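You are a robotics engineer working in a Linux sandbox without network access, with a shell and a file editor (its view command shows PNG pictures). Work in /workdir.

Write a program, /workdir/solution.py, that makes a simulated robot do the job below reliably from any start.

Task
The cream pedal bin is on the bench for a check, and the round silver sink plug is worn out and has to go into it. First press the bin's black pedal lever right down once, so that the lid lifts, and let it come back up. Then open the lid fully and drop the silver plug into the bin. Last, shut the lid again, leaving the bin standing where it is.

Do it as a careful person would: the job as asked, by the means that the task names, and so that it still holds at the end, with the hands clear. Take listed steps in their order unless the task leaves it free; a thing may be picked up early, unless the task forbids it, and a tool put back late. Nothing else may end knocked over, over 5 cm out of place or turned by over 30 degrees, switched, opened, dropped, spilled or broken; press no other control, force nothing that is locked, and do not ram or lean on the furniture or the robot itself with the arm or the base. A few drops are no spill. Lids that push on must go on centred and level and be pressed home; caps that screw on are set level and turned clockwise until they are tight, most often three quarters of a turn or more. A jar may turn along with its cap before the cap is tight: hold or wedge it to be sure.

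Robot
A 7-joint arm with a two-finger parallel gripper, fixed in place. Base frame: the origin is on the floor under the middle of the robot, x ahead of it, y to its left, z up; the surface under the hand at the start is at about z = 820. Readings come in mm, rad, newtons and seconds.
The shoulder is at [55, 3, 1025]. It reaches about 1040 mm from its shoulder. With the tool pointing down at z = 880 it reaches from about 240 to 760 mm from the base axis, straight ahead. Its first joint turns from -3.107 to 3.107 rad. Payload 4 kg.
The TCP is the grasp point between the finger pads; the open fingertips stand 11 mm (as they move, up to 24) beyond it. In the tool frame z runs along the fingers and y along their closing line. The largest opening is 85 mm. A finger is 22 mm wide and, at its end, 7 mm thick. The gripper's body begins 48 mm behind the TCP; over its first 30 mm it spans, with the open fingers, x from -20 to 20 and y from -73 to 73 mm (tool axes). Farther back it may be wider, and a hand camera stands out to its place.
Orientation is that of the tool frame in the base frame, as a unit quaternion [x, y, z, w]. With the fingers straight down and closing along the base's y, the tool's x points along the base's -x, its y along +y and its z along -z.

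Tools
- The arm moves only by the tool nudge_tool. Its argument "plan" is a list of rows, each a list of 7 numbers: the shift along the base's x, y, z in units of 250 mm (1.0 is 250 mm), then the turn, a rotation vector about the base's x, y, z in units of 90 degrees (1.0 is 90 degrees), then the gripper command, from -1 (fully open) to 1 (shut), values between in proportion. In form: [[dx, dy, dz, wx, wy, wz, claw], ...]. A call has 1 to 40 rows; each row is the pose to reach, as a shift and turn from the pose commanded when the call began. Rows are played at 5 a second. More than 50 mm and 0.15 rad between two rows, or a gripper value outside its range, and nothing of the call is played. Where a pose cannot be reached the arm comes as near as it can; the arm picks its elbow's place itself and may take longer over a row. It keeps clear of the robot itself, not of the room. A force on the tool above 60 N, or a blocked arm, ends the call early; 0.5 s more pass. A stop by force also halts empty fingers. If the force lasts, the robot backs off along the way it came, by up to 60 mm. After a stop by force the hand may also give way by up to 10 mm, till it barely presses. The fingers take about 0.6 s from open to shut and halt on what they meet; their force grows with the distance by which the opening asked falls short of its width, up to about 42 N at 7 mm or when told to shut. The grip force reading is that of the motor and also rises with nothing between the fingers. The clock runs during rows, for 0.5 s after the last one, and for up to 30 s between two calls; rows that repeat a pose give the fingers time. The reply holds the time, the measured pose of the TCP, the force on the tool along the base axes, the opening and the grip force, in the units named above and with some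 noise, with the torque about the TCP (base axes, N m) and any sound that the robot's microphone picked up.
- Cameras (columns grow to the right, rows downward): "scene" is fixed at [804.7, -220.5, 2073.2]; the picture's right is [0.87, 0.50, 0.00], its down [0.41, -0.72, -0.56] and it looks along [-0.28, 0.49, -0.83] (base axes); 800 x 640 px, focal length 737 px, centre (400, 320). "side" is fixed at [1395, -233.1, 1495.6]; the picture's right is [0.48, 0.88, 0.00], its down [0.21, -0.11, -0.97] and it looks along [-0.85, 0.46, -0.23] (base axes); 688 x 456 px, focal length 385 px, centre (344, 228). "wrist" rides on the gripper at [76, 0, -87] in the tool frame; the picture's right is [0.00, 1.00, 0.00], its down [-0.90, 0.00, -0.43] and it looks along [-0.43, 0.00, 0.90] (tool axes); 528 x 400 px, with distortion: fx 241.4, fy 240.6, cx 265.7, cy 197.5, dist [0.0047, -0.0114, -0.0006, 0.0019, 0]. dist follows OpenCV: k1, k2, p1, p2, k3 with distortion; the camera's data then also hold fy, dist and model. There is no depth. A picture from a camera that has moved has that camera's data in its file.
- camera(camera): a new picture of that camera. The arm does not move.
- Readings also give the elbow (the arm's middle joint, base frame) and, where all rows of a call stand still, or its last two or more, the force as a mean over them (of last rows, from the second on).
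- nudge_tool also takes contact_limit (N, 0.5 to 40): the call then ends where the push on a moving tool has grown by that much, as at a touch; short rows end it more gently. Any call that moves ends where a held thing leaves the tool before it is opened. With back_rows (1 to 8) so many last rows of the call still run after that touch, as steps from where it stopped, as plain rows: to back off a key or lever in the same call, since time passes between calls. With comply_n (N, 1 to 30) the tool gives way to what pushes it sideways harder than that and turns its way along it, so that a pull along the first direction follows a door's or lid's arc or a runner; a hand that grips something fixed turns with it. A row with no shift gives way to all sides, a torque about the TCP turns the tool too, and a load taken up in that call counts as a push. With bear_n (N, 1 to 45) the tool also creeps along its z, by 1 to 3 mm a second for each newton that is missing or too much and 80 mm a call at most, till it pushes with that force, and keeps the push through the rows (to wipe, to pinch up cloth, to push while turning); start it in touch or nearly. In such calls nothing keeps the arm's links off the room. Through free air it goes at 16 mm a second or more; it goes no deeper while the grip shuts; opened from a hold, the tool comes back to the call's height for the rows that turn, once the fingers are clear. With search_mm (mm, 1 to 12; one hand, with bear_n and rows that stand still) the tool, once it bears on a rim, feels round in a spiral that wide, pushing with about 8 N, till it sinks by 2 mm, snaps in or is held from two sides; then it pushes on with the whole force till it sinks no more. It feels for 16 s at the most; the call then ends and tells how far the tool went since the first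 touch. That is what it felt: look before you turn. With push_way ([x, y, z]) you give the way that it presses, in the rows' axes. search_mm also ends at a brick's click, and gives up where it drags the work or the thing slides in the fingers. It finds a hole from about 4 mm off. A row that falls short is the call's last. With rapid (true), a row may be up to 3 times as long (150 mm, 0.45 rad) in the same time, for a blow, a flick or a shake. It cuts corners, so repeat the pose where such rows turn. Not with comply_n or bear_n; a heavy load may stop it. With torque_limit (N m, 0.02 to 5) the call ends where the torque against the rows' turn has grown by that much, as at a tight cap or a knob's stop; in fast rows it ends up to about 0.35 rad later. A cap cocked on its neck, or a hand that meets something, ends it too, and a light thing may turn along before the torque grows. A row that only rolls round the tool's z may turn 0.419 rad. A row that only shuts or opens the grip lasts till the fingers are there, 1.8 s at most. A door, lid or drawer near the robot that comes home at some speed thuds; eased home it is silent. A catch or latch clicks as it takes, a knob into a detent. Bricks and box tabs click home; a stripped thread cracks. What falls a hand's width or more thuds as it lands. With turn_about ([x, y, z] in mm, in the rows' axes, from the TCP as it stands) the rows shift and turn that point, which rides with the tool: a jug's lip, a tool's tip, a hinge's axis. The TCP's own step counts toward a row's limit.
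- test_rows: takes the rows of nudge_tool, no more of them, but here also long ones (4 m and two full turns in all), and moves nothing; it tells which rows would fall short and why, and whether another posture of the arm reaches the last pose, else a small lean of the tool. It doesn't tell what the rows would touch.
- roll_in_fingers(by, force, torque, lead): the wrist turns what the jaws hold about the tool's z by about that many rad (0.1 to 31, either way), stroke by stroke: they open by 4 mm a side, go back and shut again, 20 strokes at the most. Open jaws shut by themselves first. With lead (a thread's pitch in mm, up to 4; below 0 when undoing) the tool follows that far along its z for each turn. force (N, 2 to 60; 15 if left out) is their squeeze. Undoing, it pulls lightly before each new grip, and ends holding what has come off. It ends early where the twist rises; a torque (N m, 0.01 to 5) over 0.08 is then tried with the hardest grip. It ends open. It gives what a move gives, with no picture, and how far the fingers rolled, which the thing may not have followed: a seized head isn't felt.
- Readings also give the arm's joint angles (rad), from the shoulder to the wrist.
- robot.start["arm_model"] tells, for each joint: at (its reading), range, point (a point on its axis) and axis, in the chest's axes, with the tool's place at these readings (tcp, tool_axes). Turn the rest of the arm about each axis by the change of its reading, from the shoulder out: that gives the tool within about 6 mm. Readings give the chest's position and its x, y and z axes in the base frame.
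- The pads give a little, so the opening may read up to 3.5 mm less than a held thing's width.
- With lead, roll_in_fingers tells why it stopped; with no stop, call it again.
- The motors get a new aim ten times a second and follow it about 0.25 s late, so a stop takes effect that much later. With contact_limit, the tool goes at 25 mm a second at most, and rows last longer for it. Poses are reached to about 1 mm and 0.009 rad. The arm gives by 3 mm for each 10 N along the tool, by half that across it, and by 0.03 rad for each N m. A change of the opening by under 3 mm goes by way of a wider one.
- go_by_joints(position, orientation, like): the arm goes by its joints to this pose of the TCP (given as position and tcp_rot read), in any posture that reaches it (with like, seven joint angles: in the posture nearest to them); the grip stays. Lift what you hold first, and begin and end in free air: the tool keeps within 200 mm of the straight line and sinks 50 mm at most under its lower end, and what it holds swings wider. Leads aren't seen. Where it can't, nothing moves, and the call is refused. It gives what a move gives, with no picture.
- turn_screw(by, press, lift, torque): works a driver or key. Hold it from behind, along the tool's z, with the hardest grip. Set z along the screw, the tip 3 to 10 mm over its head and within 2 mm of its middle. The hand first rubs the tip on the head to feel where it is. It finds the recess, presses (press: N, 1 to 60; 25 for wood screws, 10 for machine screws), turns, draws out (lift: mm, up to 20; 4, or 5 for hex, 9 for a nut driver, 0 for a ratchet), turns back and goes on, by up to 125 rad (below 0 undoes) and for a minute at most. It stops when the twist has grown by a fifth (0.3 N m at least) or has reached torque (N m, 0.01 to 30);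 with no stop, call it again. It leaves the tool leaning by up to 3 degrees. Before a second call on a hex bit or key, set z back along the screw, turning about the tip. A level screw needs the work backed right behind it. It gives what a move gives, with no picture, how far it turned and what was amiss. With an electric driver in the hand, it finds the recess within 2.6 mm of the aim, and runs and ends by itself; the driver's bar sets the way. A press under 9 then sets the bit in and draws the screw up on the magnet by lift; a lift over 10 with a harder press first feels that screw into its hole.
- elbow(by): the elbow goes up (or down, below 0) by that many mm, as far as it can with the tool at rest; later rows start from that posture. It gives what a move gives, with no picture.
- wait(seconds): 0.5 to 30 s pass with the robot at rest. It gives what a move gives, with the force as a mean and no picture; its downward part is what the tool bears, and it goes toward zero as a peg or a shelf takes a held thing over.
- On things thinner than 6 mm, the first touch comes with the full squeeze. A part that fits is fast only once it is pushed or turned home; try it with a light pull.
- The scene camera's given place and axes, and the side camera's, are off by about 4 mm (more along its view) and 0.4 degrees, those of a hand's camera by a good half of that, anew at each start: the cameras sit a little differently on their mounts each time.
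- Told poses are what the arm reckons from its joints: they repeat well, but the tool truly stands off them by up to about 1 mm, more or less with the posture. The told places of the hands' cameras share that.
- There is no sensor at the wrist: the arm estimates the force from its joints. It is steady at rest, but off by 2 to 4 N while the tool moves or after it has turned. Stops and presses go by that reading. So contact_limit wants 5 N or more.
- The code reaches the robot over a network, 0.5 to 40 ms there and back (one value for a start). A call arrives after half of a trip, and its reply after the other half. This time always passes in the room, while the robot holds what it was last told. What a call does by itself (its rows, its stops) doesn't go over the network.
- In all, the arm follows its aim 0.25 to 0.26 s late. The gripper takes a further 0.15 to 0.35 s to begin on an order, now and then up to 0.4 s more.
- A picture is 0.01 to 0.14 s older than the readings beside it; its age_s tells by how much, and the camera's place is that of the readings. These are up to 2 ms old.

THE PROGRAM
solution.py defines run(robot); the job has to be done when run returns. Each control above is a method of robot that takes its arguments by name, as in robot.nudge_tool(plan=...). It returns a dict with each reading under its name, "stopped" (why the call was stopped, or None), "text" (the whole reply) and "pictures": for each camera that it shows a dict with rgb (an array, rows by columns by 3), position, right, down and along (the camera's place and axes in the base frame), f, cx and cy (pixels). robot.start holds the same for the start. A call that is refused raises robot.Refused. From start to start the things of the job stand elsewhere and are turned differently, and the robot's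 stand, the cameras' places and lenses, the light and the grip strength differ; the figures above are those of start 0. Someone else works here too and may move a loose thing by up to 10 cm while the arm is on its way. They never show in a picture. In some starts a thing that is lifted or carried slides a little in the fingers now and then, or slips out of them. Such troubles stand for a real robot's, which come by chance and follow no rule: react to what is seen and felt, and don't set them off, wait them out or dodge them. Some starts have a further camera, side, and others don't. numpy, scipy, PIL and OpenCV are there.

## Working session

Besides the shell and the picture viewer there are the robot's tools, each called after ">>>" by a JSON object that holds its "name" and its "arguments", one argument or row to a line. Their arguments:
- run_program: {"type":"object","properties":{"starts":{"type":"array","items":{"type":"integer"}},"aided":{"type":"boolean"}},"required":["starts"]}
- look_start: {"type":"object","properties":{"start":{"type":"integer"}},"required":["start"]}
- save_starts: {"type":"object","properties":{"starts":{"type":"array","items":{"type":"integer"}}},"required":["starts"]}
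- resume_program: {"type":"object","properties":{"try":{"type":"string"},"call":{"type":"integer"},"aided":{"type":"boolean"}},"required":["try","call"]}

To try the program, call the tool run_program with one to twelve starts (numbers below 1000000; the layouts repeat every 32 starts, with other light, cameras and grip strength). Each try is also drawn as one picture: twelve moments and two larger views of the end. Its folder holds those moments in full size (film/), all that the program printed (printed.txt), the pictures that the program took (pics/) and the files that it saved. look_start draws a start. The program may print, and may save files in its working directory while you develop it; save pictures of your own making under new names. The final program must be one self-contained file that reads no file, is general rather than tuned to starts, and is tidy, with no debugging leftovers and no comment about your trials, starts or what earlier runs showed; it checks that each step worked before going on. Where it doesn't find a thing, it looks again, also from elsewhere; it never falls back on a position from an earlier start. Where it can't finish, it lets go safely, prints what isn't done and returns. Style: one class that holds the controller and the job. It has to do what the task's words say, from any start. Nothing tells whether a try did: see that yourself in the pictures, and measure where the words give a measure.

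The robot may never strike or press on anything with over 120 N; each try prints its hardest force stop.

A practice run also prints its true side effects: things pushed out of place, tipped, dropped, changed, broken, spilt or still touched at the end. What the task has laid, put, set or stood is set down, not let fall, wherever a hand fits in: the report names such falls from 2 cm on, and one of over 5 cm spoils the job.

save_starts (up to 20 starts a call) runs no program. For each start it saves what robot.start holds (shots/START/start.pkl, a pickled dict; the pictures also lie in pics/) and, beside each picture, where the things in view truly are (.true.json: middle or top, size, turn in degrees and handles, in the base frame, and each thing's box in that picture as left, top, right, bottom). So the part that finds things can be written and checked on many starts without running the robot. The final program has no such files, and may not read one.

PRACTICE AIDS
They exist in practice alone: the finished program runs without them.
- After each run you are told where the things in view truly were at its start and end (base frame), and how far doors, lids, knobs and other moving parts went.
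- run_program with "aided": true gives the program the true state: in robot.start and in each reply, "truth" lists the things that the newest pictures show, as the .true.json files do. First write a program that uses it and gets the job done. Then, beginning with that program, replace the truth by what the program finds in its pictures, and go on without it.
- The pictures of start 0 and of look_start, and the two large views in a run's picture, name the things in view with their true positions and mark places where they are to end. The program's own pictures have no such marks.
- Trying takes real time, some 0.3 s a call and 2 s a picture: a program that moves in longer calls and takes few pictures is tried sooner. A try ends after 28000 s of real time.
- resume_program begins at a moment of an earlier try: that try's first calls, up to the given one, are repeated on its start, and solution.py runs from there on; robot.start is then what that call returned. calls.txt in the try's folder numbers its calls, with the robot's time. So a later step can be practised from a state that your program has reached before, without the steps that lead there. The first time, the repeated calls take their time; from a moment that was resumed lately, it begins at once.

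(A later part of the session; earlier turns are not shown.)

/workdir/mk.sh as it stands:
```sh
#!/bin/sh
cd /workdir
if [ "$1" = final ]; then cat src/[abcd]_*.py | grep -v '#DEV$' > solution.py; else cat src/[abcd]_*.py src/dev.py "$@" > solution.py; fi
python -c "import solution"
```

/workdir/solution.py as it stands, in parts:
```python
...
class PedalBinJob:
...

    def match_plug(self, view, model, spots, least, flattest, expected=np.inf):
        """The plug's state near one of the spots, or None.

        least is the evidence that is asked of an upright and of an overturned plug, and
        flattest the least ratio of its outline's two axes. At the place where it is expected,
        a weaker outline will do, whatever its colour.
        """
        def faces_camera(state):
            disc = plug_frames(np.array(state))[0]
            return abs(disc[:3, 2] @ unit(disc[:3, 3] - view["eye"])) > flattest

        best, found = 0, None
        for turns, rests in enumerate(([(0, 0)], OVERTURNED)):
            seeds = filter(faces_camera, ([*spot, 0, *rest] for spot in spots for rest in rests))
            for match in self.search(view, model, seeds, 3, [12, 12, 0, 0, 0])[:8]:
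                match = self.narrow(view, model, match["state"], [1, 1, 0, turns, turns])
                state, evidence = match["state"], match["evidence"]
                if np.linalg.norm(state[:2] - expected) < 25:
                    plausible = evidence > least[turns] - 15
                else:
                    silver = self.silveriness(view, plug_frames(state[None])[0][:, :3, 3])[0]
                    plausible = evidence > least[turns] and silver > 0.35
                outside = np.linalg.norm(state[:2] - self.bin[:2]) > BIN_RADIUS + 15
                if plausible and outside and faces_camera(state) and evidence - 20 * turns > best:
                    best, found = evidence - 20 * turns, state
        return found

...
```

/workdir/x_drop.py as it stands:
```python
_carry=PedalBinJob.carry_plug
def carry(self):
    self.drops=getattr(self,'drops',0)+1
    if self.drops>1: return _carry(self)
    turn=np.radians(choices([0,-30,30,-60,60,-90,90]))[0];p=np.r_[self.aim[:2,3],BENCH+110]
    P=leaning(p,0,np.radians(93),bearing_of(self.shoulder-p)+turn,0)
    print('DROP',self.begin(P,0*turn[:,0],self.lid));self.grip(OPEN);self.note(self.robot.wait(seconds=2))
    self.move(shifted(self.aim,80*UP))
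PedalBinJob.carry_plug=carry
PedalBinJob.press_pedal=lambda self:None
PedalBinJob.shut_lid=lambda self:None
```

>>> {"name": "run_program", "arguments": {
  "starts": [2016,2017,2019,2020,2022,2024,2026,2027,2028,2034,2036,1115]
}}

```text
start 2016: the program ran to its end; ended at 155 s after 72 calls; force stops 0; side effects: none; picture: runs/029_start2016/film.png
truly, at the start (base frame, mm): pedal middle [663.0, 73.0, 859.0], turned to -0.0 degrees (shut 0.0, open 6.0); pedal bin lid middle [681.0, 221.0, 1183.0], turned to -0.0 degrees (shut 0.0, open 94.0); plug middle [502.0, 639.0, 833.0], turned -146.0 degrees; pedal bin middle [681.0, 222.0, 992.0], turned -7.0 degrees; weed killer sachet middle [655.0, -109.0, 823.0], turned 13.0 degrees; sponge middle [650.0, -234.0, 836.0]
truly, at the end (base frame, mm): pedal middle [663.0, 73.0, 859.0], turned to -0.0 degrees (shut 0.0, open 6.0); pedal bin lid middle [681.0, 221.0, 1183.0], turned to -0.0 degrees (shut 0.0, open 94.0); pedal bin middle [681.0, 222.0, 992.0], turned -7.0 degrees
truly, parts that move: pedal turns from 0 (shut) to 6 (open) degrees: -0 at the start, -0 to 6.5 on the way, -0 at the end; pedal bin lid turns from 0 (shut) to 94 (open) degrees: -0 at the start, -0 to 94 on the way, -0 at the end; spares drawer slides from 0 (shut) to 340 (open) mm: 0 at the start, 0 to 0 on the way, 0 at the end; tool drawer slides from 0 (shut) to 340 (open) mm: 0 at the start, 0 to 0 on the way, 0 at the end; check scale tare button slides from 0 (shut) to 2 (open) mm: -0 at the start, -0 to -0 on the way, -0 at the end; emergency stop slides from 0 (shut) to 8 (open) mm: 0 at the start, 0 to 0 on the way, 0 at the end; belt stop button slides from 0 (shut) to 4 (open) mm: -0 at the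 start, -0 to -0 on the way, -0 at the end; count reset button slides from 0 (shut) to 4 (open) mm: -0 at the start, -0 to -0 on the way, -0 at the end
Done.

start 2017: the program ran to its end; ended at 185 s after 92 calls; force stops 0; side effects: none; picture: runs/029_start2017/film.png
truly, at the start (base frame, mm): pedal middle [55.0, -715.0, 859.0], turned to -0.0 degrees (shut 0.0, open 6.0); pedal bin lid middle [202.0, -739.0, 1183.0], turned to -0.0 degrees (shut 0.0, open 94.0); plug middle [645.0, -637.0, 833.0], turned 178.0 degrees; pedal bin middle [203.0, -739.0, 992.0], turned -99.0 degrees
truly, at the end (base frame, mm): pedal middle [55.0, -716.0, 859.0], turned to -0.0 degrees (shut 0.0, open 6.0); pedal bin lid middle [202.0, -739.0, 1183.0], turned to -0.0 degrees (shut 0.0, open 94.0); plug middle [202.0, -738.0, 857.0], turned 132.0 degrees; pedal bin middle [203.0, -739.0, 992.0], turned -99.0 degrees
truly, parts that move: pedal turns from 0 (shut) to 6 (open) degrees: -0 at the start, -0 to 6.5 on the way, -0 at the end; pedal bin lid turns from 0 (shut) to 94 (open) degrees: -0 at the start, -0 to 94 on the way, -0 at the end; check scale tare button slides from 0 (shut) to 2 (open) mm: -0 at the start, -0 to -0 on the way, -0 at the end
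Done.

start 2019: the program ran to its end; ended at 176 s after 85 calls; force stops 0; side effects: none; picture: runs/029_start2019/film.png
truly, at the start (base frame, mm): pedal middle [774.0, -33.0, 859.0], turned to -0.0 degrees (shut 0.0, open 6.0); pedal bin lid middle [802.0, -179.0, 1183.0], turned to -0.0 degrees (shut 0.0, open 94.0); plug middle [455.0, 154.0, 833.0], turned -93.0 degrees; pedal bin middle [802.0, -180.0, 992.0], turned -169.0 degrees
truly, at the end (base frame, mm): pedal middle [774.0, -33.0, 859.0], turned to -0.0 degrees (shut 0.0, open 6.0); pedal bin lid middle [802.0, -179.0, 1183.0], turned to -0.0 degrees (shut 0.0, open 94.0); plug middle [802.0, -181.0, 857.0], turned -123.0 degrees; pedal bin middle [802.0, -180.0, 992.0], turned -169.0 degrees
truly, parts that move: pedal turns from 0 (shut) to 6 (open) degrees: -0 at the start, -0 to 6.5 on the way, -0 at the end; pedal bin lid turns from 0 (shut) to 94 (open) degrees: -0 at the start, -0 to 94 on the way, -0 at the end; spares drawer slides from 0 (shut) to 340 (open) mm: 0 at the start, 0 to 0 on the way, 0 at the end; check scale tare button slides from 0 (shut) to 2 (open) mm: -0 at the start, -0 to -0 on the way, -0 at the end; emergency stop slides from 0 (shut) to 8 (open) mm: 0 at the start, 0 to 0 on the way, 0 at the end; belt stop button slides from 0 (shut) to 4 (open) mm: -0 at the start, -0 to -0 on the way, -0 at the end; belt direction switch turns from 0 (shut) to 60 (open) degrees: 0 at the start, 0 to 0 on the way, 0 at the end; count reset button slides from 0 (shut) to 4 (open) mm: -0 at the start, -0 to -0 on the way, -0 at the end
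Done.

start 2020: the program ran to its end; ended at 159 s after 74 calls; force stops 0; side effects: none; picture: runs/029_start2020/film.png
truly, at the start (base frame, mm): pedal middle [643.0, 39.0, 859.0], turned to -0.0 degrees (shut 0.0, open 6.0); pedal bin lid middle [791.0, 55.0, 1183.0], turned to -0.0 degrees (shut 0.0, open 94.0); plug middle [451.0, 250.0, 833.0], turned 3.0 degrees; pedal bin middle [792.0, 55.0, 992.0], turned -84.0 degrees
truly, at the end (base frame, mm): pedal middle [643.0, 39.0, 859.0], turned to -0.0 degrees (shut 0.0, open 6.0); pedal bin lid middle [791.0, 55.0, 1183.0], turned to -0.0 degrees (shut 0.0, open 94.0); plug middle [790.0, 58.0, 857.0], turned -39.0 degrees; pedal bin middle [792.0, 55.0, 992.0], turned -84.0 degrees
truly, parts that move: pedal turns from 0 (shut) to 6 (open) degrees: -0 at the start, -0 to 6.5 on the way, -0 at the end; pedal bin lid turns from 0 (shut) to 94 (open) degrees: -0 at the start, -0 to 94 on the way, -0 at the end; spares drawer slides from 0 (shut) to 340 (open) mm: 0 at the start, 0 to 0 on the way, 0 at the end; check scale tare button slides from 0 (shut) to 2 (open) mm: -0 at the start, -0 to -0 on the way, -0 at the end
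Done.

start 2022: the program ran to its end; ended at 165 s after 78 calls; force stops 0; side effects: none; picture: runs/029_start2022/film.png
truly, at the start (base frame, mm): pedal middle [625.0, -12.0, 859.0], turned to -0.0 degrees (shut 0.0, open 6.0); pedal bin lid middle [763.0, -69.0, 1183.0], turned to -0.0 degrees (shut 0.0, open 94.0); plug middle [376.0, 269.0, 833.0], turned -33.0 degrees; pedal bin middle [764.0, -69.0, 992.0], turned -112.0 degrees
truly, at the end (base frame, mm): pedal middle [625.0, -12.0, 859.0], turned to -0.0 degrees (shut 0.0, open 6.0); pedal bin lid middle [763.0, -69.0, 1183.0], turned to -0.0 degrees (shut 0.0, open 94.0); plug middle [765.0, -70.0, 857.0], turned -76.0 degrees; pedal bin middle [764.0, -69.0, 992.0], turned -112.0 degrees
truly, parts that move: pedal turns from 0 (shut) to 6 (open) degrees: -0 at the start, -0 to 6.5 on the way, -0 at the end; pedal bin lid turns from 0 (shut) to 94 (open) degrees: -0 at the start, -0 to 94 on the way, -0 at the end; spares drawer slides from 0 (shut) to 340 (open) mm: 0 at the start, 0 to 0 on the way, 0 at the end; tool drawer slides from 0 (shut) to 340 (open) mm: 0 at the start, 0 to 0 on the way, 0 at the end; check scale tare button slides from 0 (shut) to 2 (open) mm: -0 at the start, -0 to -0 on the way, -0 at the end
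Done.

start 2024: the program ran to its end; ended at 156 s after 72 calls; force stops 0; side effects: none; picture: runs/029_start2024/film.png
truly, at the start (base frame, mm): pedal middle [651.0, -22.0, 859.0], turned to -0.0 degrees (shut 0.0, open 6.0); pedal bin lid middle [683.0, -168.0, 1183.0], turned to -0.0 degrees (shut 0.0, open 94.0); plug middle [666.0, 222.0, 833.0], turned 176.0 degrees; pedal bin middle [683.0, -169.0, 992.0], turned -168.0 degrees
truly, at the end (base frame, mm): pedal middle [651.0, -22.0, 859.0], turned to -0.0 degrees (shut 0.0, open 6.0); pedal bin lid middle [683.0, -168.0, 1183.0], turned to -0.0 degrees (shut 0.0, open 94.0); plug middle [682.0, -166.0, 857.0], turned 117.0 degrees; pedal bin middle [683.0, -169.0, 992.0], turned -168.0 degrees
truly, parts that move: pedal turns from 0 (shut) to 6 (open) degrees: -0 at the start, -0 to 6.5 on the way, -0 at the end; pedal bin lid turns from 0 (shut) to 94 (open) degrees: -0 at the start, -0 to 94 on the way, -0 at the end; check scale tare button slides from 0 (shut) to 2 (open) mm: -0 at the start, -0 to -0 on the way, -0 at the end; spares drawer slides from 0 (shut) to 340 (open) mm: 0 at the start, 0 to 0 on the way, 0 at the end; emergency stop slides from 0 (shut) to 8 (open) mm: 0 at the start, 0 to 0 on the way, 0 at the end; belt stop button slides from 0 (shut) to 4 (open) mm: -0 at the start, -0 to -0 on the way, -0 at the end
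Done.

start 2026: the program ran to its end; ended at 161 s after 72 calls; force stops 0; side effects: none; picture: runs/029_start2026/film.png
truly, at the start (base frame, mm): pedal middle [639.0, -98.0, 859.0], turned to -0.0 degrees (shut 0.0, open 6.0); pedal bin lid middle [743.0, 8.0, 1183.0], turned to -0.0 degrees (shut 0.0, open 94.0); plug middle [417.0, 380.0, 833.0], turned -116.0 degrees; pedal bin middle [744.0, 9.0, 992.0], turned -44.0 degrees
truly, at the end (base frame, mm): pedal middle [639.0, -98.0, 859.0], turned to -0.0 degrees (shut 0.0, open 6.0); pedal bin lid middle [743.0, 8.0, 1183.0], turned to -0.0 degrees (shut 0.0, open 94.0); plug middle [739.0, 11.0, 857.0], turned -164.0 degrees; pedal bin middle [744.0, 9.0, 992.0], turned -44.0 degrees
truly, parts that move: pedal turns from 0 (shut) to 6 (open) degrees: -0 at the start, -0 to 6.5 on the way, -0 at the end; pedal bin lid turns from 0 (shut) to 94 (open) degrees: -0 at the start, -0 to 94 on the way, -0 at the end; tool drawer slides from 0 (shut) to 340 (open) mm: 0 at the start, 0 to 0 on the way, 0 at the end; spares drawer slides from 0 (shut) to 340 (open) mm: 0 at the start, 0 to 0 on the way, 0 at the end; check scale tare button slides from 0 (shut) to 2 (open) mm: -0 at the start, -0 to -0 on the way, -0 at the end
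Done.

start 2027: the program ran to its end; ended at 200 s after 100 calls; force stops 0; side effects: none; picture: runs/029_start2027/film.png
truly, at the start (base frame, mm): pedal middle [588.0, 277.0, 859.0], turned to -0.0 degrees (shut 0.0, open 6.0); pedal bin lid middle [542.0, 419.0, 1183.0], turned to -0.0 degrees (shut 0.0, open 94.0); plug middle [482.0, 717.0, 833.0], turned -162.0 degrees; pedal bin middle [542.0, 420.0, 992.0], turned 18.0 degrees
truly, at the end (base frame, mm): pedal middle [588.0, 277.0, 859.0], turned to -0.0 degrees (shut 0.0, open 6.0); pedal bin lid middle [542.0, 419.0, 1183.0], turned to -0.0 degrees (shut 0.0, open 94.0); plug middle [543.0, 415.0, 857.0], turned -55.0 degrees; pedal bin middle [542.0, 420.0, 992.0], turned 18.0 degrees
truly, parts that move: pedal turns from 0 (shut) to 6 (open) degrees: -0 at the start, -0 to 6.5 on the way, -0 at the end; pedal bin lid turns from 0 (shut) to 94 (open) degrees: -0 at the start, -0 to 94 on the way, -0 at the end; tool drawer slides from 0 (shut) to 340 (open) mm: 0 at the start, 0 to 0 on the way, 0 at the end; spares drawer slides from 0 (shut) to 340 (open) mm: 0 at the start, 0 to 0 on the way, 0 at the end; check scale tare button slides from 0 (shut) to 2 (open) mm: -0 at the start, -0 to -0 on the way, -0 at the end; emergency stop slides from 0 (shut) to 8 (open) mm: 0 at the start, 0 to 0 on the way, 0 at the end; belt direction switch turns from 0 (shut) to 60 (open) degrees: 0 at the start, 0 to 0 on the way, 0 at the end
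Done.

start 2028: the program ran to its end; ended at 151 s after 72 calls; force stops 0; side effects: none; picture: runs/029_start2028/film.png
truly, at the start (base frame, mm): pedal middle [621.0, -169.0, 859.0], turned to -0.0 degrees (shut 0.0, open 6.0); pedal bin lid middle [652.0, -315.0, 1183.0], turned to -0.0 degrees (shut 0.0, open 94.0); plug middle [788.0, 119.0, 833.0], turned -163.0 degrees; pedal bin middle [653.0, -316.0, 992.0], turned -168.0 degrees
truly, at the end (base frame, mm): pedal middle [622.0, -169.0, 859.0], turned to -0.0 degrees (shut 0.0, open 6.0); pedal bin lid middle [652.0, -315.0, 1183.0], turned to -0.0 degrees (shut 0.0, open 94.0); plug middle [648.0, -315.0, 857.0], turned 149.0 degrees; pedal bin middle [653.0, -316.0, 992.0], turned -168.0 degrees
truly, parts that move: pedal turns from 0 (shut) to 6 (open) degrees: -0 at the start, -0 to 6.5 on the way, -0 at the end; pedal bin lid turns from 0 (shut) to 94 (open) degrees: -0 at the start, -0 to 94 on the way, -0 at the end; spares drawer slides from 0 (shut) to 340 (open) mm: 0 at the start, 0 to 0 on the way, 0 at the end; tool drawer slides from 0 (shut) to 340 (open) mm: 0 at the start, 0 to 0 on the way, 0 at the end; check scale tare button slides from 0 (shut) to 2 (open) mm: -0 at the start, -0 to -0 on the way, -0 at the end
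Done.

start 2034: the program ran to its end; ended at 168 s after 82 calls; force stops 0; side effects: none; picture: runs/029_start2034/film.png
truly, at the start (base frame, mm): pedal middle [512.0, 207.0, 859.0], turned to -0.0 degrees (shut 0.0, open 6.0); pedal bin lid middle [637.0, 126.0, 1183.0], turned to -0.0 degrees (shut 0.0, open 94.0); plug middle [443.0, 480.0, 833.0], turned -140.0 degrees; pedal bin middle [638.0, 125.0, 992.0], turned -123.0 degrees; weed killer sachet middle [580.0, -240.0, 823.0], turned 13.0 degrees
truly, at the end (base frame, mm): pedal middle [513.0, 207.0, 859.0], turned to -0.0 degrees (shut 0.0, open 6.0); pedal bin lid middle [637.0, 126.0, 1183.0], turned to -0.0 degrees (shut 0.0, open 94.0); plug middle [628.0, 126.0, 857.0], turned -172.0 degrees; pedal bin middle [638.0, 125.0, 992.0], turned -123.0 degrees
truly, parts that move: pedal turns from 0 (shut) to 6 (open) degrees: -0 at the start, -0 to 6.5 on the way, -0 at the end; pedal bin lid turns from 0 (shut) to 94 (open) degrees: -0 at the start, -0 to 94 on the way, -0 at the end; spares drawer slides from 0 (shut) to 340 (open) mm: 0 at the start, 0 to 0 on the way, 0 at the end; emergency stop slides from 0 (shut) to 8 (open) mm: 0 at the start, 0 to 0 on the way, 0 at the end; check scale tare button slides from 0 (shut) to 2 (open) mm: -0 at the start, -0 to -0 on the way, -0 at the end
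Done.

start 2036: the program ran to its end; ended at 163 s after 73 calls; force stops 0; side effects: none; picture: runs/029_start2036/film.png
truly, at the start (base frame, mm): pedal middle [424.0, 417.0, 859.0], turned to -0.0 degrees (shut 0.0, open 6.0); pedal bin lid middle [573.0, 417.0, 1183.0], turned to -0.0 degrees (shut 0.0, open 94.0); plug middle [33.0, 665.0, 833.0], turned -100.0 degrees; pedal bin middle [574.0, 417.0, 992.0], turned -90.0 degrees
truly, at the end (base frame, mm): pedal middle [424.0, 417.0, 859.0], turned to -0.0 degrees (shut 0.0, open 6.0); pedal bin lid middle [573.0, 417.0, 1183.0], turned to -0.0 degrees (shut 0.0, open 94.0); plug middle [569.0, 414.0, 857.0], turned -148.0 degrees; pedal bin middle [574.0, 417.0, 992.0], turned -90.0 degrees
truly, parts that move: pedal turns from 0 (shut) to 6 (open) degrees: -0 at the start, -0 to 6.5 on the way, -0 at the end; pedal bin lid turns from 0 (shut) to 94 (open) degrees: -0 at the start, -0 to 94 on the way, -0 at the end; spares drawer slides from 0 (shut) to 340 (open) mm: 0 at the start, 0 to 0 on the way, 0 at the end; check scale tare button slides from 0 (shut) to 2 (open) mm: -0 at the start, -0 to -0 on the way, -0 at the end; emergency stop slides from 0 (shut) to 8 (open) mm: 0 at the start, 0 to 0 on the way, 0 at the end
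Done.

start 1115: the program ran to its end; ended at 167 s after 76 calls; force stops 0; side effects: none; picture: runs/029_start1115/film.png
truly, at the start (base frame, mm): pedal middle [559.0, 36.0, 859.0], turned to -0.0 degrees (shut 0.0, open 6.0); pedal bin lid middle [704.0, 71.0, 1183.0], turned to -0.0 degrees (shut 0.0, open 94.0); plug middle [264.0, 365.0, 833.0], turned 153.0 degrees; pedal bin middle [705.0, 71.0, 992.0], turned -76.0 degrees; check scale tare button middle [614.0, 275.0, 839.0], slid to -0.0 (shut 0.0, open 2.0); check scale middle [700.0, 330.0, 829.0], turned -90.0 degrees
truly, at the end (base frame, mm): pedal middle [559.0, 36.0, 859.0], turned to -0.0 degrees (shut 0.0, open 6.0); pedal bin lid middle [704.0, 71.0, 1183.0], turned to -0.0 degrees (shut 0.0, open 94.0); plug middle [700.0, 70.0, 857.0], turned 101.0 degrees; pedal bin middle [705.0, 71.0, 992.0], turned -77.0 degrees
truly, parts that move: pedal turns from 0 (shut) to 6 (open) degrees: -0 at the start, -0 to 6.5 on the way, -0 at the end; pedal bin lid turns from 0 (shut) to 94 (open) degrees: -0 at the start, -0 to 94 on the way, -0 at the end; check scale tare button slides from 0 (shut) to 2 (open) mm: -0 at the start, -0 to -0 on the way, -0 at the end
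Done.
```

View /workdir/runs/029_start2016/film.png

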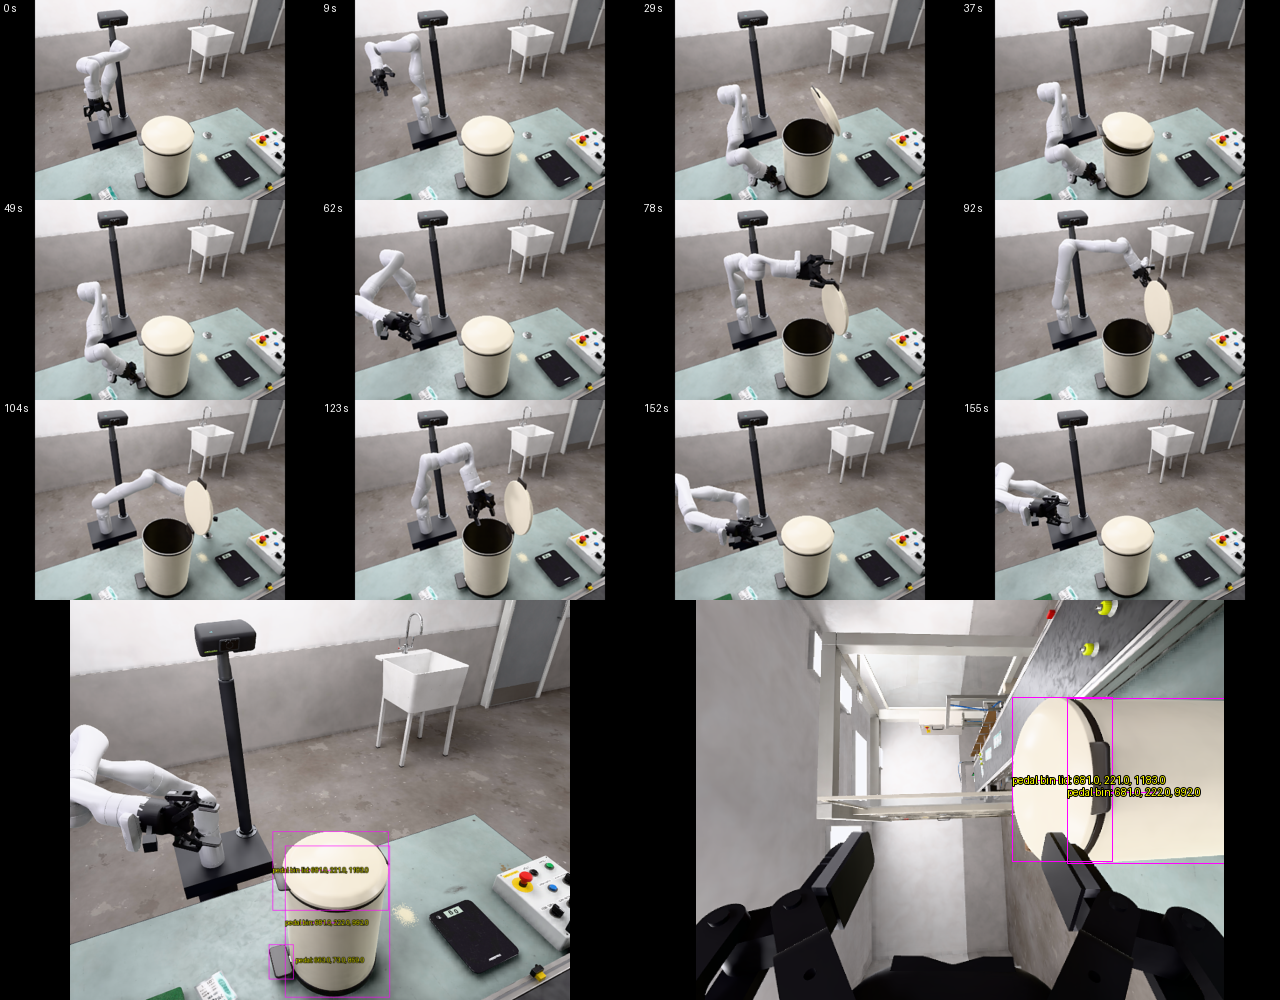

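```bash
cd /workdir; cat runs/029_*/calls.txt | cut -d' ' -f4- | sort | uniq -c; tail -32 runs/029_start2016/calls.txt | tr '\n' ';'; ls runs/029_start2016/film; sh mk.sh x_drop.py
```

```text
    188 camera
    167 go_by_joints
    428 nudge_tool
     67 test_rows
     97 wait
41 93.8 s test_rows;42 94.8 s wait;43 94.8 s camera;44 97.5 s nudge_tool;45 98.5 s wait;46 98.5 s camera;47 101.3 s nudge_tool;48 104.0 s nudge_tool;49 106.2 s nudge_tool;50 108.3 s nudge_tool;51 108.6 s test_rows;52 115.5 s nudge_tool;53 117.5 s nudge_tool;54 119.6 s nudge_tool;55 121.1 s nudge_tool;56 123.2 s nudge_tool;57 126.3 s go_by_joints;58 127.7 s go_by_joints;59 129.6 s go_by_joints;60 129.6 s test_rows;61 130.6 s wait;62 130.6 s camera;63 133.1 s nudge_tool;64 135.8 s nudge_tool;65 137.3 s nudge_tool;66 143.8 s nudge_tool;67 149.1 s nudge_tool;68 150.8 s nudge_tool;69 151.8 s wait;70 151.8 s camera;71 152.2 s camera;72 155.1 s nudge_tool;00_0s.png
01_9s.png
02_29s.png
03_37s.png
04_49s.png
05_62s.png
06_78s.png
07_92s.png
08_104s.png
09_123s.png
10_152s.png
11_155s.png
```

>>> {"name": "run_program", "arguments": {
  "starts": [67,68,71,74],
  "aided": true
}}

```text
start 67: the program ran to its end; ended at 150 s after 72 calls; force stops 0; side effects: none; picture: runs/030_start67/film.png
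truly, at the start (base frame, mm): pedal middle [774.0, -33.0, 859.0], turned to -0.0 degrees (shut 0.0, open 6.0); pedal bin lid middle [802.0, -179.0, 1183.0], turned to -0.0 degrees (shut 0.0, open 94.0); plug middle [455.0, 154.0, 833.0], turned -93.0 degrees; pedal bin middle [802.0, -180.0, 992.0], turned -169.0 degrees
truly, at the end (base frame, mm): pedal middle [774.0, -33.0, 859.0], turned to -0.0 degrees (shut 0.0, open 6.0); pedal bin lid middle [830.0, -325.0, 1294.0], turned to 94.0 degrees (shut 0.0, open 94.0); plug middle [787.0, -175.0, 857.0], turned -70.0 degrees; pedal bin middle [802.0, -180.0, 992.0], turned -169.0 degrees
truly, parts that move: pedal turns from 0 (shut) to 6 (open) degrees: -0 at the start, -0 to -0 on the way, -0 at the end; pedal bin lid turns from 0 (shut) to 94 (open) degrees: -0 at the start, -0 to 94 on the way, 94 at the end; check scale tare button slides from 0 (shut) to 2 (open) mm: -0 at the start, -0 to -0 on the way, -0 at the end; emergency stop slides from 0 (shut) to 8 (open) mm: 0 at the start, 0 to 0 on the way, 0 at the end; belt stop button slides from 0 (shut) to 4 (open) mm: -0 at the start, -0 to -0 on the way, -0 at the end; count reset button slides from 0 (shut) to 4 (open) mm: -0 at the start, -0 to -0 on the way, -0 at the end; belt start button slides from 0 (shut) to 4 (open) mm: -0 at the start, -0 to -0 on the way, -0 at the end; photo-eye switch turns from 0 (shut) to 60 (open) degrees: 0 at the start, 0 to 0 on the way, 0 at the end
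Done. cpu 22

start 68: the program ran to its end; ended at 150 s after 77 calls; force stops 0; side effects: none; picture: runs/030_start68/film.png
truly, at the start (base frame, mm): pedal middle [643.0, 39.0, 859.0], turned to -0.0 degrees (shut 0.0, open 6.0); pedal bin lid middle [791.0, 55.0, 1183.0], turned to -0.0 degrees (shut 0.0, open 94.0); plug middle [451.0, 250.0, 833.0], turned 3.0 degrees; pedal bin middle [792.0, 55.0, 992.0], turned -84.0 degrees
truly, at the end (base frame, mm): pedal middle [643.0, 39.0, 859.0], turned to -0.0 degrees (shut 0.0, open 6.0); pedal bin lid middle [939.0, 71.0, 1294.0], turned to 94.0 degrees (shut 0.0, open 94.0); plug middle [763.0, 54.0, 861.0], turned -154.0 degrees; pedal bin middle [792.0, 55.0, 992.0], turned -84.0 degrees; yellow-capped suction cup middle [1030.0, -35.0, 921.0], turned -130.0 degrees
truly, parts that move: pedal turns from 0 (shut) to 6 (open) degrees: -0 at the start, -0 to -0 on the way, -0 at the end; pedal bin lid turns from 0 (shut) to 94 (open) degrees: -0 at the start, -0 to 94 on the way, 94 at the end; emergency stop slides from 0 (shut) to 8 (open) mm: 0 at the start, 0 to 0 on the way, 0 at the end; belt direction switch turns from 0 (shut) to 60 (open) degrees: 0 at the start, 0 to 0 on the way, 0 at the end; check scale tare button slides from 0 (shut) to 2 (open) mm: -0 at the start, -0 to -0 on the way, -0 at the end
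Done. cpu 25

start 71: the program ran to its end; ended at 130 s after 70 calls; force stops 0; side effects: none; picture: runs/030_start71/film.png
truly, at the start (base frame, mm): pedal middle [575.0, 185.0, 859.0], turned to -0.0 degrees (shut 0.0, open 6.0); pedal bin lid middle [609.0, 330.0, 1183.0], turned to -0.0 degrees (shut 0.0, open 94.0); plug middle [441.0, 534.0, 833.0], turned -140.0 degrees; pedal bin middle [610.0, 331.0, 992.0], turned -13.0 degrees
truly, at the end (base frame, mm): pedal middle [575.0, 185.0, 859.0], turned to -0.0 degrees (shut 0.0, open 6.0); pedal bin lid middle [644.0, 475.0, 1294.0], turned to 94.0 degrees (shut 0.0, open 94.0); plug middle [608.0, 332.0, 857.0], turned -113.0 degrees; pedal bin middle [610.0, 331.0, 992.0], turned -13.0 degrees
truly, parts that move: pedal turns from 0 (shut) to 6 (open) degrees: -0 at the start, -0 to -0 on the way, -0 at the end; pedal bin lid turns from 0 (shut) to 94 (open) degrees: -0 at the start, -0 to 94 on the way, 94 at the end; check scale tare button slides from 0 (shut) to 2 (open) mm: -0 at the start, -0 to -0 on the way, -0 at the end; spares drawer slides from 0 (shut) to 340 (open) mm: 0 at the start, 0 to 0 on the way, 0 at the end; emergency stop slides from 0 (shut) to 8 (open) mm: 0 at the start, 0 to 0 on the way, 0 at the end; belt direction switch turns from 0 (shut) to 60 (open) degrees: 0 at the start, 0 to 0 on the way, 0 at the end; belt stop button slides from 0 (shut) to 4 (open) mm: -0 at the start, -0 to -0 on the way, -0 at the end; count reset button slides from 0 (shut) to 4 (open) mm: -0 at the start, -0 to -0 on the way, -0 at the end
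Done. cpu 21

start 74: the program ran to its end; ended at 54 s after 30 calls; force stops 0; side effects: none; picture: runs/030_start74/film.png
truly, at the start (base frame, mm): pedal middle [639.0, -98.0, 859.0], turned to -0.0 degrees (shut 0.0, open 6.0); pedal bin lid middle [743.0, 8.0, 1183.0], turned to -0.0 degrees (shut 0.0, open 94.0); plug middle [417.0, 380.0, 833.0], turned -116.0 degrees; pedal bin middle [744.0, 9.0, 992.0], turned -44.0 degrees
truly, at the end (base frame, mm): pedal middle [639.0, -98.0, 859.0], turned to -0.0 degrees (shut 0.0, open 6.0); pedal bin lid middle [847.0, 115.0, 1294.0], turned to 94.0 degrees (shut 0.0, open 94.0); plug middle [417.0, 380.0, 833.0], turned -116.0 degrees; pedal bin middle [744.0, 9.0, 992.0], turned -44.0 degrees
truly, parts that move: pedal turns from 0 (shut) to 6 (open) degrees: -0 at the start, -0 to -0 on the way, -0 at the end; pedal bin lid turns from 0 (shut) to 94 (open) degrees: -0 at the start, -0 to 94 on the way, 94 at the end; tool drawer slides from 0 (shut) to 340 (open) mm: 0 at the start, 0 to 0 on the way, 0 at the end; spares drawer slides from 0 (shut) to 340 (open) mm: 0 at the start, 0 to 0 on the way, 0 at the end
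Stopped: the arm finds no way to the bin. cpu 11
Not done: open the lid, drop the plug into the bin, shut the lid. cpu 11
```

```bash
cd /workdir; sh mk.sh final; cmp solution.py final_v15.py; for d in $(ls -d runs/* | tail -4); do echo == $d; sed -n '/DROP/,$p' $d/log.txt | sed 's/q \[[^]]*\]//; s/F \[[^]]*\]//; s/len [0-9]* //; s/share //; s/match_plug/mp/; s/; the commanded.*//' | grep -vE "^route|^choice|^   .* w (8[45])" | cut -c1-90 | tr '\n' ';'; echo; done
```

```text
== runs/030_start67
DROP None;pic 7 scene views;pic 8 wrist views;pic 9 side views;pic 10 wrist views;pic 11 scene views;pic 12 wrist views;mp ev 52 0.39 [386.4, 194.0, 0.0, 0.0, 0.0];mp ev 77 0.63 [381.9, 191.0, 0.0, 57.5, 143.1];pic 13 wrist plug_near;mp ev 77 0.38 [391.9, 200.5, 0.0, 0.0, 0.0];mp ev 177 0.67 [387.4, 198.0, 0.0, 2.5, 180.5];mp ev 181 0.68 [385.4, 195.5, 0.0, 53.5, 141.5];pic 14 wrist plug_near;mp ev 159 0.62 [384.4, 193.5, 0.0, 58.3, 132.9];   134.8 [383.8, 193.4, 848.9]  w 66.4    [94.0, [389.0, 200.0, 837.0], [802.0, -180.0, 99;   136.9 [384.1, 193.8, 917.6]  w 66.4    [94.0, [389.0, 200.0, 906.0], [802.0, -180.0, 99;carry 17 584 [3.19 3.48];   144.2 [782.4, -168.7, 1254.8]  w 66.4    [94.0, [786.0, -170.0, 1240.0], [802.0, -180.0;   146.1 [782.6, -168.3, 1174.9]  w 66.4    [94.0, [786.0, -170.0, 1160.0], [802.0, -180.0;Done.;
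== runs/030_start68
DROP 4;pic 7 scene views;pic 8 wrist views;pic 9 side views;pic 10 wrist views;pic 11 scene views;pic 12 wrist views;mp ev 75 0.63 [484.1, 260.9, 0.0, 20.8, 139.5];pic 13 wrist plug_near;mp ev 79 0.44 [478.6, 253.4, 0.0, 236.6, 137.5];mp ev 79 0.44 [478.6, 253.4, 0.0, 236.6, 137.5];pic 14 wrist plug_near;mp ev 71 0.36 [481.6, 251.9, 0.0, 0.0, 0.0];mp ev 172 0.66 [482.6, 260.4, 0.0, 238.3, 140.0];mp ev 178 0.68 [482.6, 260.9, 0.0, 244.0, 138.0];pic 15 wrist plug_near;mp ev 125 0.53 [482.6, 260.9, 0.0, 239.2, 136.5];mp ev 136 0.56 [484.1, 259.4, 0.0, 222.5, 138.0];mp ev 140 0.57 [481.6, 261.9, 0.0, 251.6, 135.0];   135.2 [481.8, 261.8, 848.6]  w 66.0    [94.0, [476.0, 252.0, 837.0], [792.0, 55.0, 992.;   137.3 [481.3, 261.3, 918.0]  w 66.0    [94.0, [476.0, 251.0, 906.0], [792.0, 55.0, 992.;carry 86 440 [2.21 2.43];   144.7 [775.3, 57.3, 1258.3]  w 66.0    [94.0, [774.0, 57.0, 1242.0], [792.0, 55.0, 992.;   146.7 [775.1, 57.3, 1178.2]  w 66.0    [94.0, [774.0, 57.0, 1162.0], [792.0, 55.0, 992.;Done.;
== runs/030_start71
DROP 1;pic 10 scene views;mp ev 44 0.37 [607.3, 671.9, 0.0, 0.0, 0.0];pic 11 wrist plug_near;mp ev 119 0.47 [605.8, 661.9, 0.0, 0.0, 0.0];pic 12 wrist plug_near;mp ev 110 0.45 [606.8, 662.4, 0.0, 0.0, 0.0];   109.0 [571.2, 648.6, 889.1]  w 50.4    [94.0, [608.0, 667.0, 833.0], [610.0, 331.0, 992;   111.7 [595.2, 658.1, 857.5]  w 50.4    [94.0, [608.0, 667.0, 833.0], [610.0, 331.0, 992;   113.6 [595.1, 658.3, 857.8]  w 20.9    [94.0, [609.0, 666.0, 834.0], [610.0, 331.0, 992;   115.7 [595.6, 657.7, 927.7]  w 20.9    [94.0, [609.0, 665.0, 903.0], [610.0, 331.0, 992;carry 11 318 [2.94 3.51];   123.0 [592.7, 324.8, 1260.6]  w 20.9    [94.0, [604.0, 332.0, 1234.0], [610.0, 331.0, 9;   124.9 [592.7, 324.8, 1180.5]  w 20.9    [94.0, [604.0, 332.0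, 1154.0], [610.0, 331.0, 9;   127.0 [592.7, 324.8, 1180.5]  w 46.4   thud [94.0, [608.0, 332.0, 857.0], [610.0, 331.0;   128.5 [592.7, 324.5, 1259.1]  w 46.4    [94.0, [608.0, 332.0, 857.0], [610.0, 331.0, 99;Done.;
== runs/030_start74
```

```bash
cd /workdir && ls runs | tail -8 && cat runs/030_start74/log.txt | cut -c1-260 && ls runs/030_start74 runs/030_start74/pics && cat runs/030_start74/printed.txt
```

```text
029_start2027
029_start2028
029_start2034
029_start2036
030_start67
030_start68
030_start71
030_start74
pic 1 scene views
find_bin ev 1148 len 2108 share 0.74 [750.3, -4.9, 4.0, 225.2, 0.0]
route [169.6  51.9  64.6  10.1]
   8.4 [267.8, -114.8, 1005.9] F [-0.4, 0.3, -0.4] w 85.0 q [-2.69, -1.2, -1.23, 1.74, -0.42, 1.89, -1.78]   [-0.0, [417.0, 380.0, 833.0], [744.0, 9.0, 992.0]] 
   12.2 [126.7, -241.7, 1196.1] F [0.1, 1.9, -1.3] w 85.0 q [-2.69, 0.04, -0.39, 1.88, -0.82, 1.94, -0.91]   [-0.0, [417.0, 380.0, 833.0], [744.0, 9.0, 992.0]] 
   14.6 [330.1, -300.6, 1211.7] F [-2.6, 2.7, -1.5] w 85.0 q [-2.02, 0.33, -0.61, 1.63, -0.97, 1.61, -0.34]   [-0.0, [417.0, 380.0, 833.0], [744.0, 9.0, 992.0]] 
   17.0 [598.0, -158.5, 1264.3] F [-1.8, 3.8, -0.1] w 85.0 q [-1.32, 0.61, -0.78, 1.4, -1.12, 1.29, 0.25]   [-0.0, [417.0, 380.0, 833.0], [744.0, 9.0, 992.0]] 
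choice 603 [0.84 0.88]
   18.1 [597.7, -158.9, 1264.4] F [-0.66, 3.84, -0.48] w 85.0 q [-1.32, 0.61, -0.78, 1.4, -1.12, 1.29, 0.25]   [-0.0, [417.0, 380.0, 833.0], [744.0, 9.0, 992.0]] 
pic 2 wrist check_bin
check_bin ev 576 len 987 share 0.78 [742.1, 12.4, 0.5, 228.2, 0.0]
route [67.7 64.6 64.6  0.6]
   20.1 [596.7, -165.6, 1276.6] F [2.2, 2.9, -0.7] w 85.0 q [-1.32, 0.61, -0.78, 1.37, -1.12, 1.31, 0.26]   [-0.0, [417.0, 380.0, 833.0], [744.0, 9.0, 992.0]] 
   20.9 [592.2, -176.8, 1284.7] F [-0.7, 3.9, -0.8] w 85.0 q [-1.34, 0.62, -0.78, 1.34, -1.12, 1.33, 0.24]   [-0.0, [417.0, 380.0, 833.0], [744.0, 9.0, 992.0]] 
   21.8 [595.6, -151.7, 1263.9] F [-0.3, 3.1, -1.4] w 85.0 q [-1.28, 0.62, -0.75, 1.37, -1.12, 1.35, 0.24]   [-0.0, [417.0, 380.0, 833.0], [744.0, 9.0, 992.0]] 
choice 603 [0.48 0.6 ]
   22.8 [595.5, -152.1, 1264.2] F [-0.03, 3.43, -0.32] w 85.0 q [-1.28, 0.62, -0.75, 1.36, -1.12, 1.35, 0.24]   [-0.0, [417.0, 380.0, 833.0], [744.0, 9.0, 992.0]] 
pic 3 wrist check_bin
check_bin ev 534 len 973 share 0.75 [741.6, 11.4, 0.5, 228.2, 0.0]
   25.6 [628.4, -115.3, 1202.9] F [-0.69, 2.57, 0.4] w 85.0 q [-1.19, 0.69, -0.75, 1.49, -1.15, 1.2, 0.41]   [-0.0, [417.0, 380.0, 833.0], [744.0, 9.0, 992.0]] 
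   27.7 [648.5, -93.3, 1201.0] F [0.95, -0.47, -2.03] w 85.0 q [-1.14, 0.69, -0.75, 1.49, -1.17, 1.14, 0.42]   [-0.0, [417.0, 380.0, 833.0], [744.0, 9.0, 992.0]] 
   29.0 [648.5, -93.0, 1212.5] F [-1.69, -0.06, -2.1] w 85.0 q [-1.14, 0.68, -0.75, 1.47, -1.17, 1.15, 0.39]   [-0.0, [417.0, 380.0, 833.0], [744.0, 9.0, 992.0]] 
   36.3 [807.5, 84.9, 1472.2] F [0.66, 1.1, 0.74] w 85.0 q [-0.44, 0.72, -0.63, 0.6, -1.02, 0.94, -0.34]   [87.2, [417.0, 380.0, 833.0], [744.0, 9.0, 992.0]] 
   40.2 [826.9, 106.9, 1471.3] F [-0.21, -1.19, -0.98] w 85.0 q [-0.37, 0.77, -0.61, 0.52, -1.0, 0.91, -0.36]   [94.0, [417.0, 380.0, 833.0], [744.0, 9.0, 992.0]] 
   42.0 [773.6, 46.9, 1463.8] F [0.76, 0.55, -2.34] w 85.0 q [-0.62, 0.66, -0.71, 0.79, -1.11, 0.95, -0.2]   [94.0, [417.0, 380.0, 833.0], [744.0, 9.0, 992.0]] 
   43.0 [773.9, 47.1, 1463.3] F [0.17, -0.3, 0.46] w 85.0 q [-0.62, 0.66, -0.71, 0.79, -1.11, 0.95, -0.2]   [94.0, [417.0, 380.0, 833.0], [744.0, 9.0, 992.0]] 
pic 4 wrist see_lid
see_lid wrist 138 ev 150 len 240 share 0.82 [740.3, 13.7, 0.0, 224.3, 93.9]
pic 5 scene see_lid
see_lid scene 145 ev 609 len 1390 share 0.64 [759.5, 2.1, -17.6, 225.2, -3.9]
route [163.2  64.6  64.6   2.2]
   47.1 [677.9, -124.5, 1385.9] F [0.1, -0.1, -1.8] w 85.0 q [-1.05, 0.54, -0.68, 1.04, -1.1, 1.18, 0.0]   [94.0, [417.0, 380.0, 833.0], [744.0, 9.0, 992.0]] 
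   48.5 [621.2, -174.6, 1362.4] F [0.7, 0.0, -3.3] w 85.0 q [-1.2, 0.58, -0.7, 1.08, -1.11, 1.36, 0.08]   [94.0, [417.0, 380.0, 833.0], [744.0, 9.0, 992.0]] 
   49.9 [595.0, -153.0, 1264.7] F [-2.4, 1.9, -1.3] w 85.0 q [-1.26, 0.61, -0.7, 1.37, -1.14, 1.37, 0.26]   [94.0, [417.0, 380.0, 833.0], [744.0, 9.0, 992.0]] 
choice 603 [0.55 0.65]
   51.0 [595.3, -152.8, 1264.9] F [-2.02, 1.27, -1.4] w 85.0 q [-1.26, 0.61, -0.7, 1.36, -1.14, 1.37, 0.25]   [94.0, [417.0, 380.0, 833.0], [744.0, 9.0, 992.0]] 
pic 6 wrist check_bin
check_bin ev 350 len 1078 share 0.52 [741.8, 11.7, 0.0, 355.2, 0.0]
Stopped: the arm finds no way to the bin.
   53.7 [568.7, -182.0, 1384.4] F [-0.69, 0.0, -1.29] w 85.0 q [-1.27, 0.57, -0.69, 1.02, -1.13, 1.54, -0.09]   [94.0, [417.0, 380.0, 833.0], [744.0, 9.0, 992.0]] 
Not done: open the lid, drop the plug into the bin, shut the lid.
runs/030_start74:
calls.txt
film
film.png
log.txt
p01_scene_views.pkl
p02_wrist_check_bin.pkl
p03_wrist_check_bin.pkl
p04_wrist_see_lid.pkl
p05_scene_see_lid.pkl
p06_wrist_check_bin.pkl
pics
printed.txt
solution.py
start.pkl

runs/030_start74/pics:
000_scene.json
000_scene.png
000_side.json
000_side.png
000_wrist.json
000_wrist.png
001_scene.json
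001_scene.png
010_wrist.json
010_wrist.png
017_wrist.json
017_wrist.png
028_wrist.json
028_wrist.png
029_scene.json
029_scene.png
036_wrist.json
036_wrist.png
Stopped: the arm finds no way to the bin. cpu 11
Not done: open the lid, drop the plug into the bin, shut the lid. cpu 11
```

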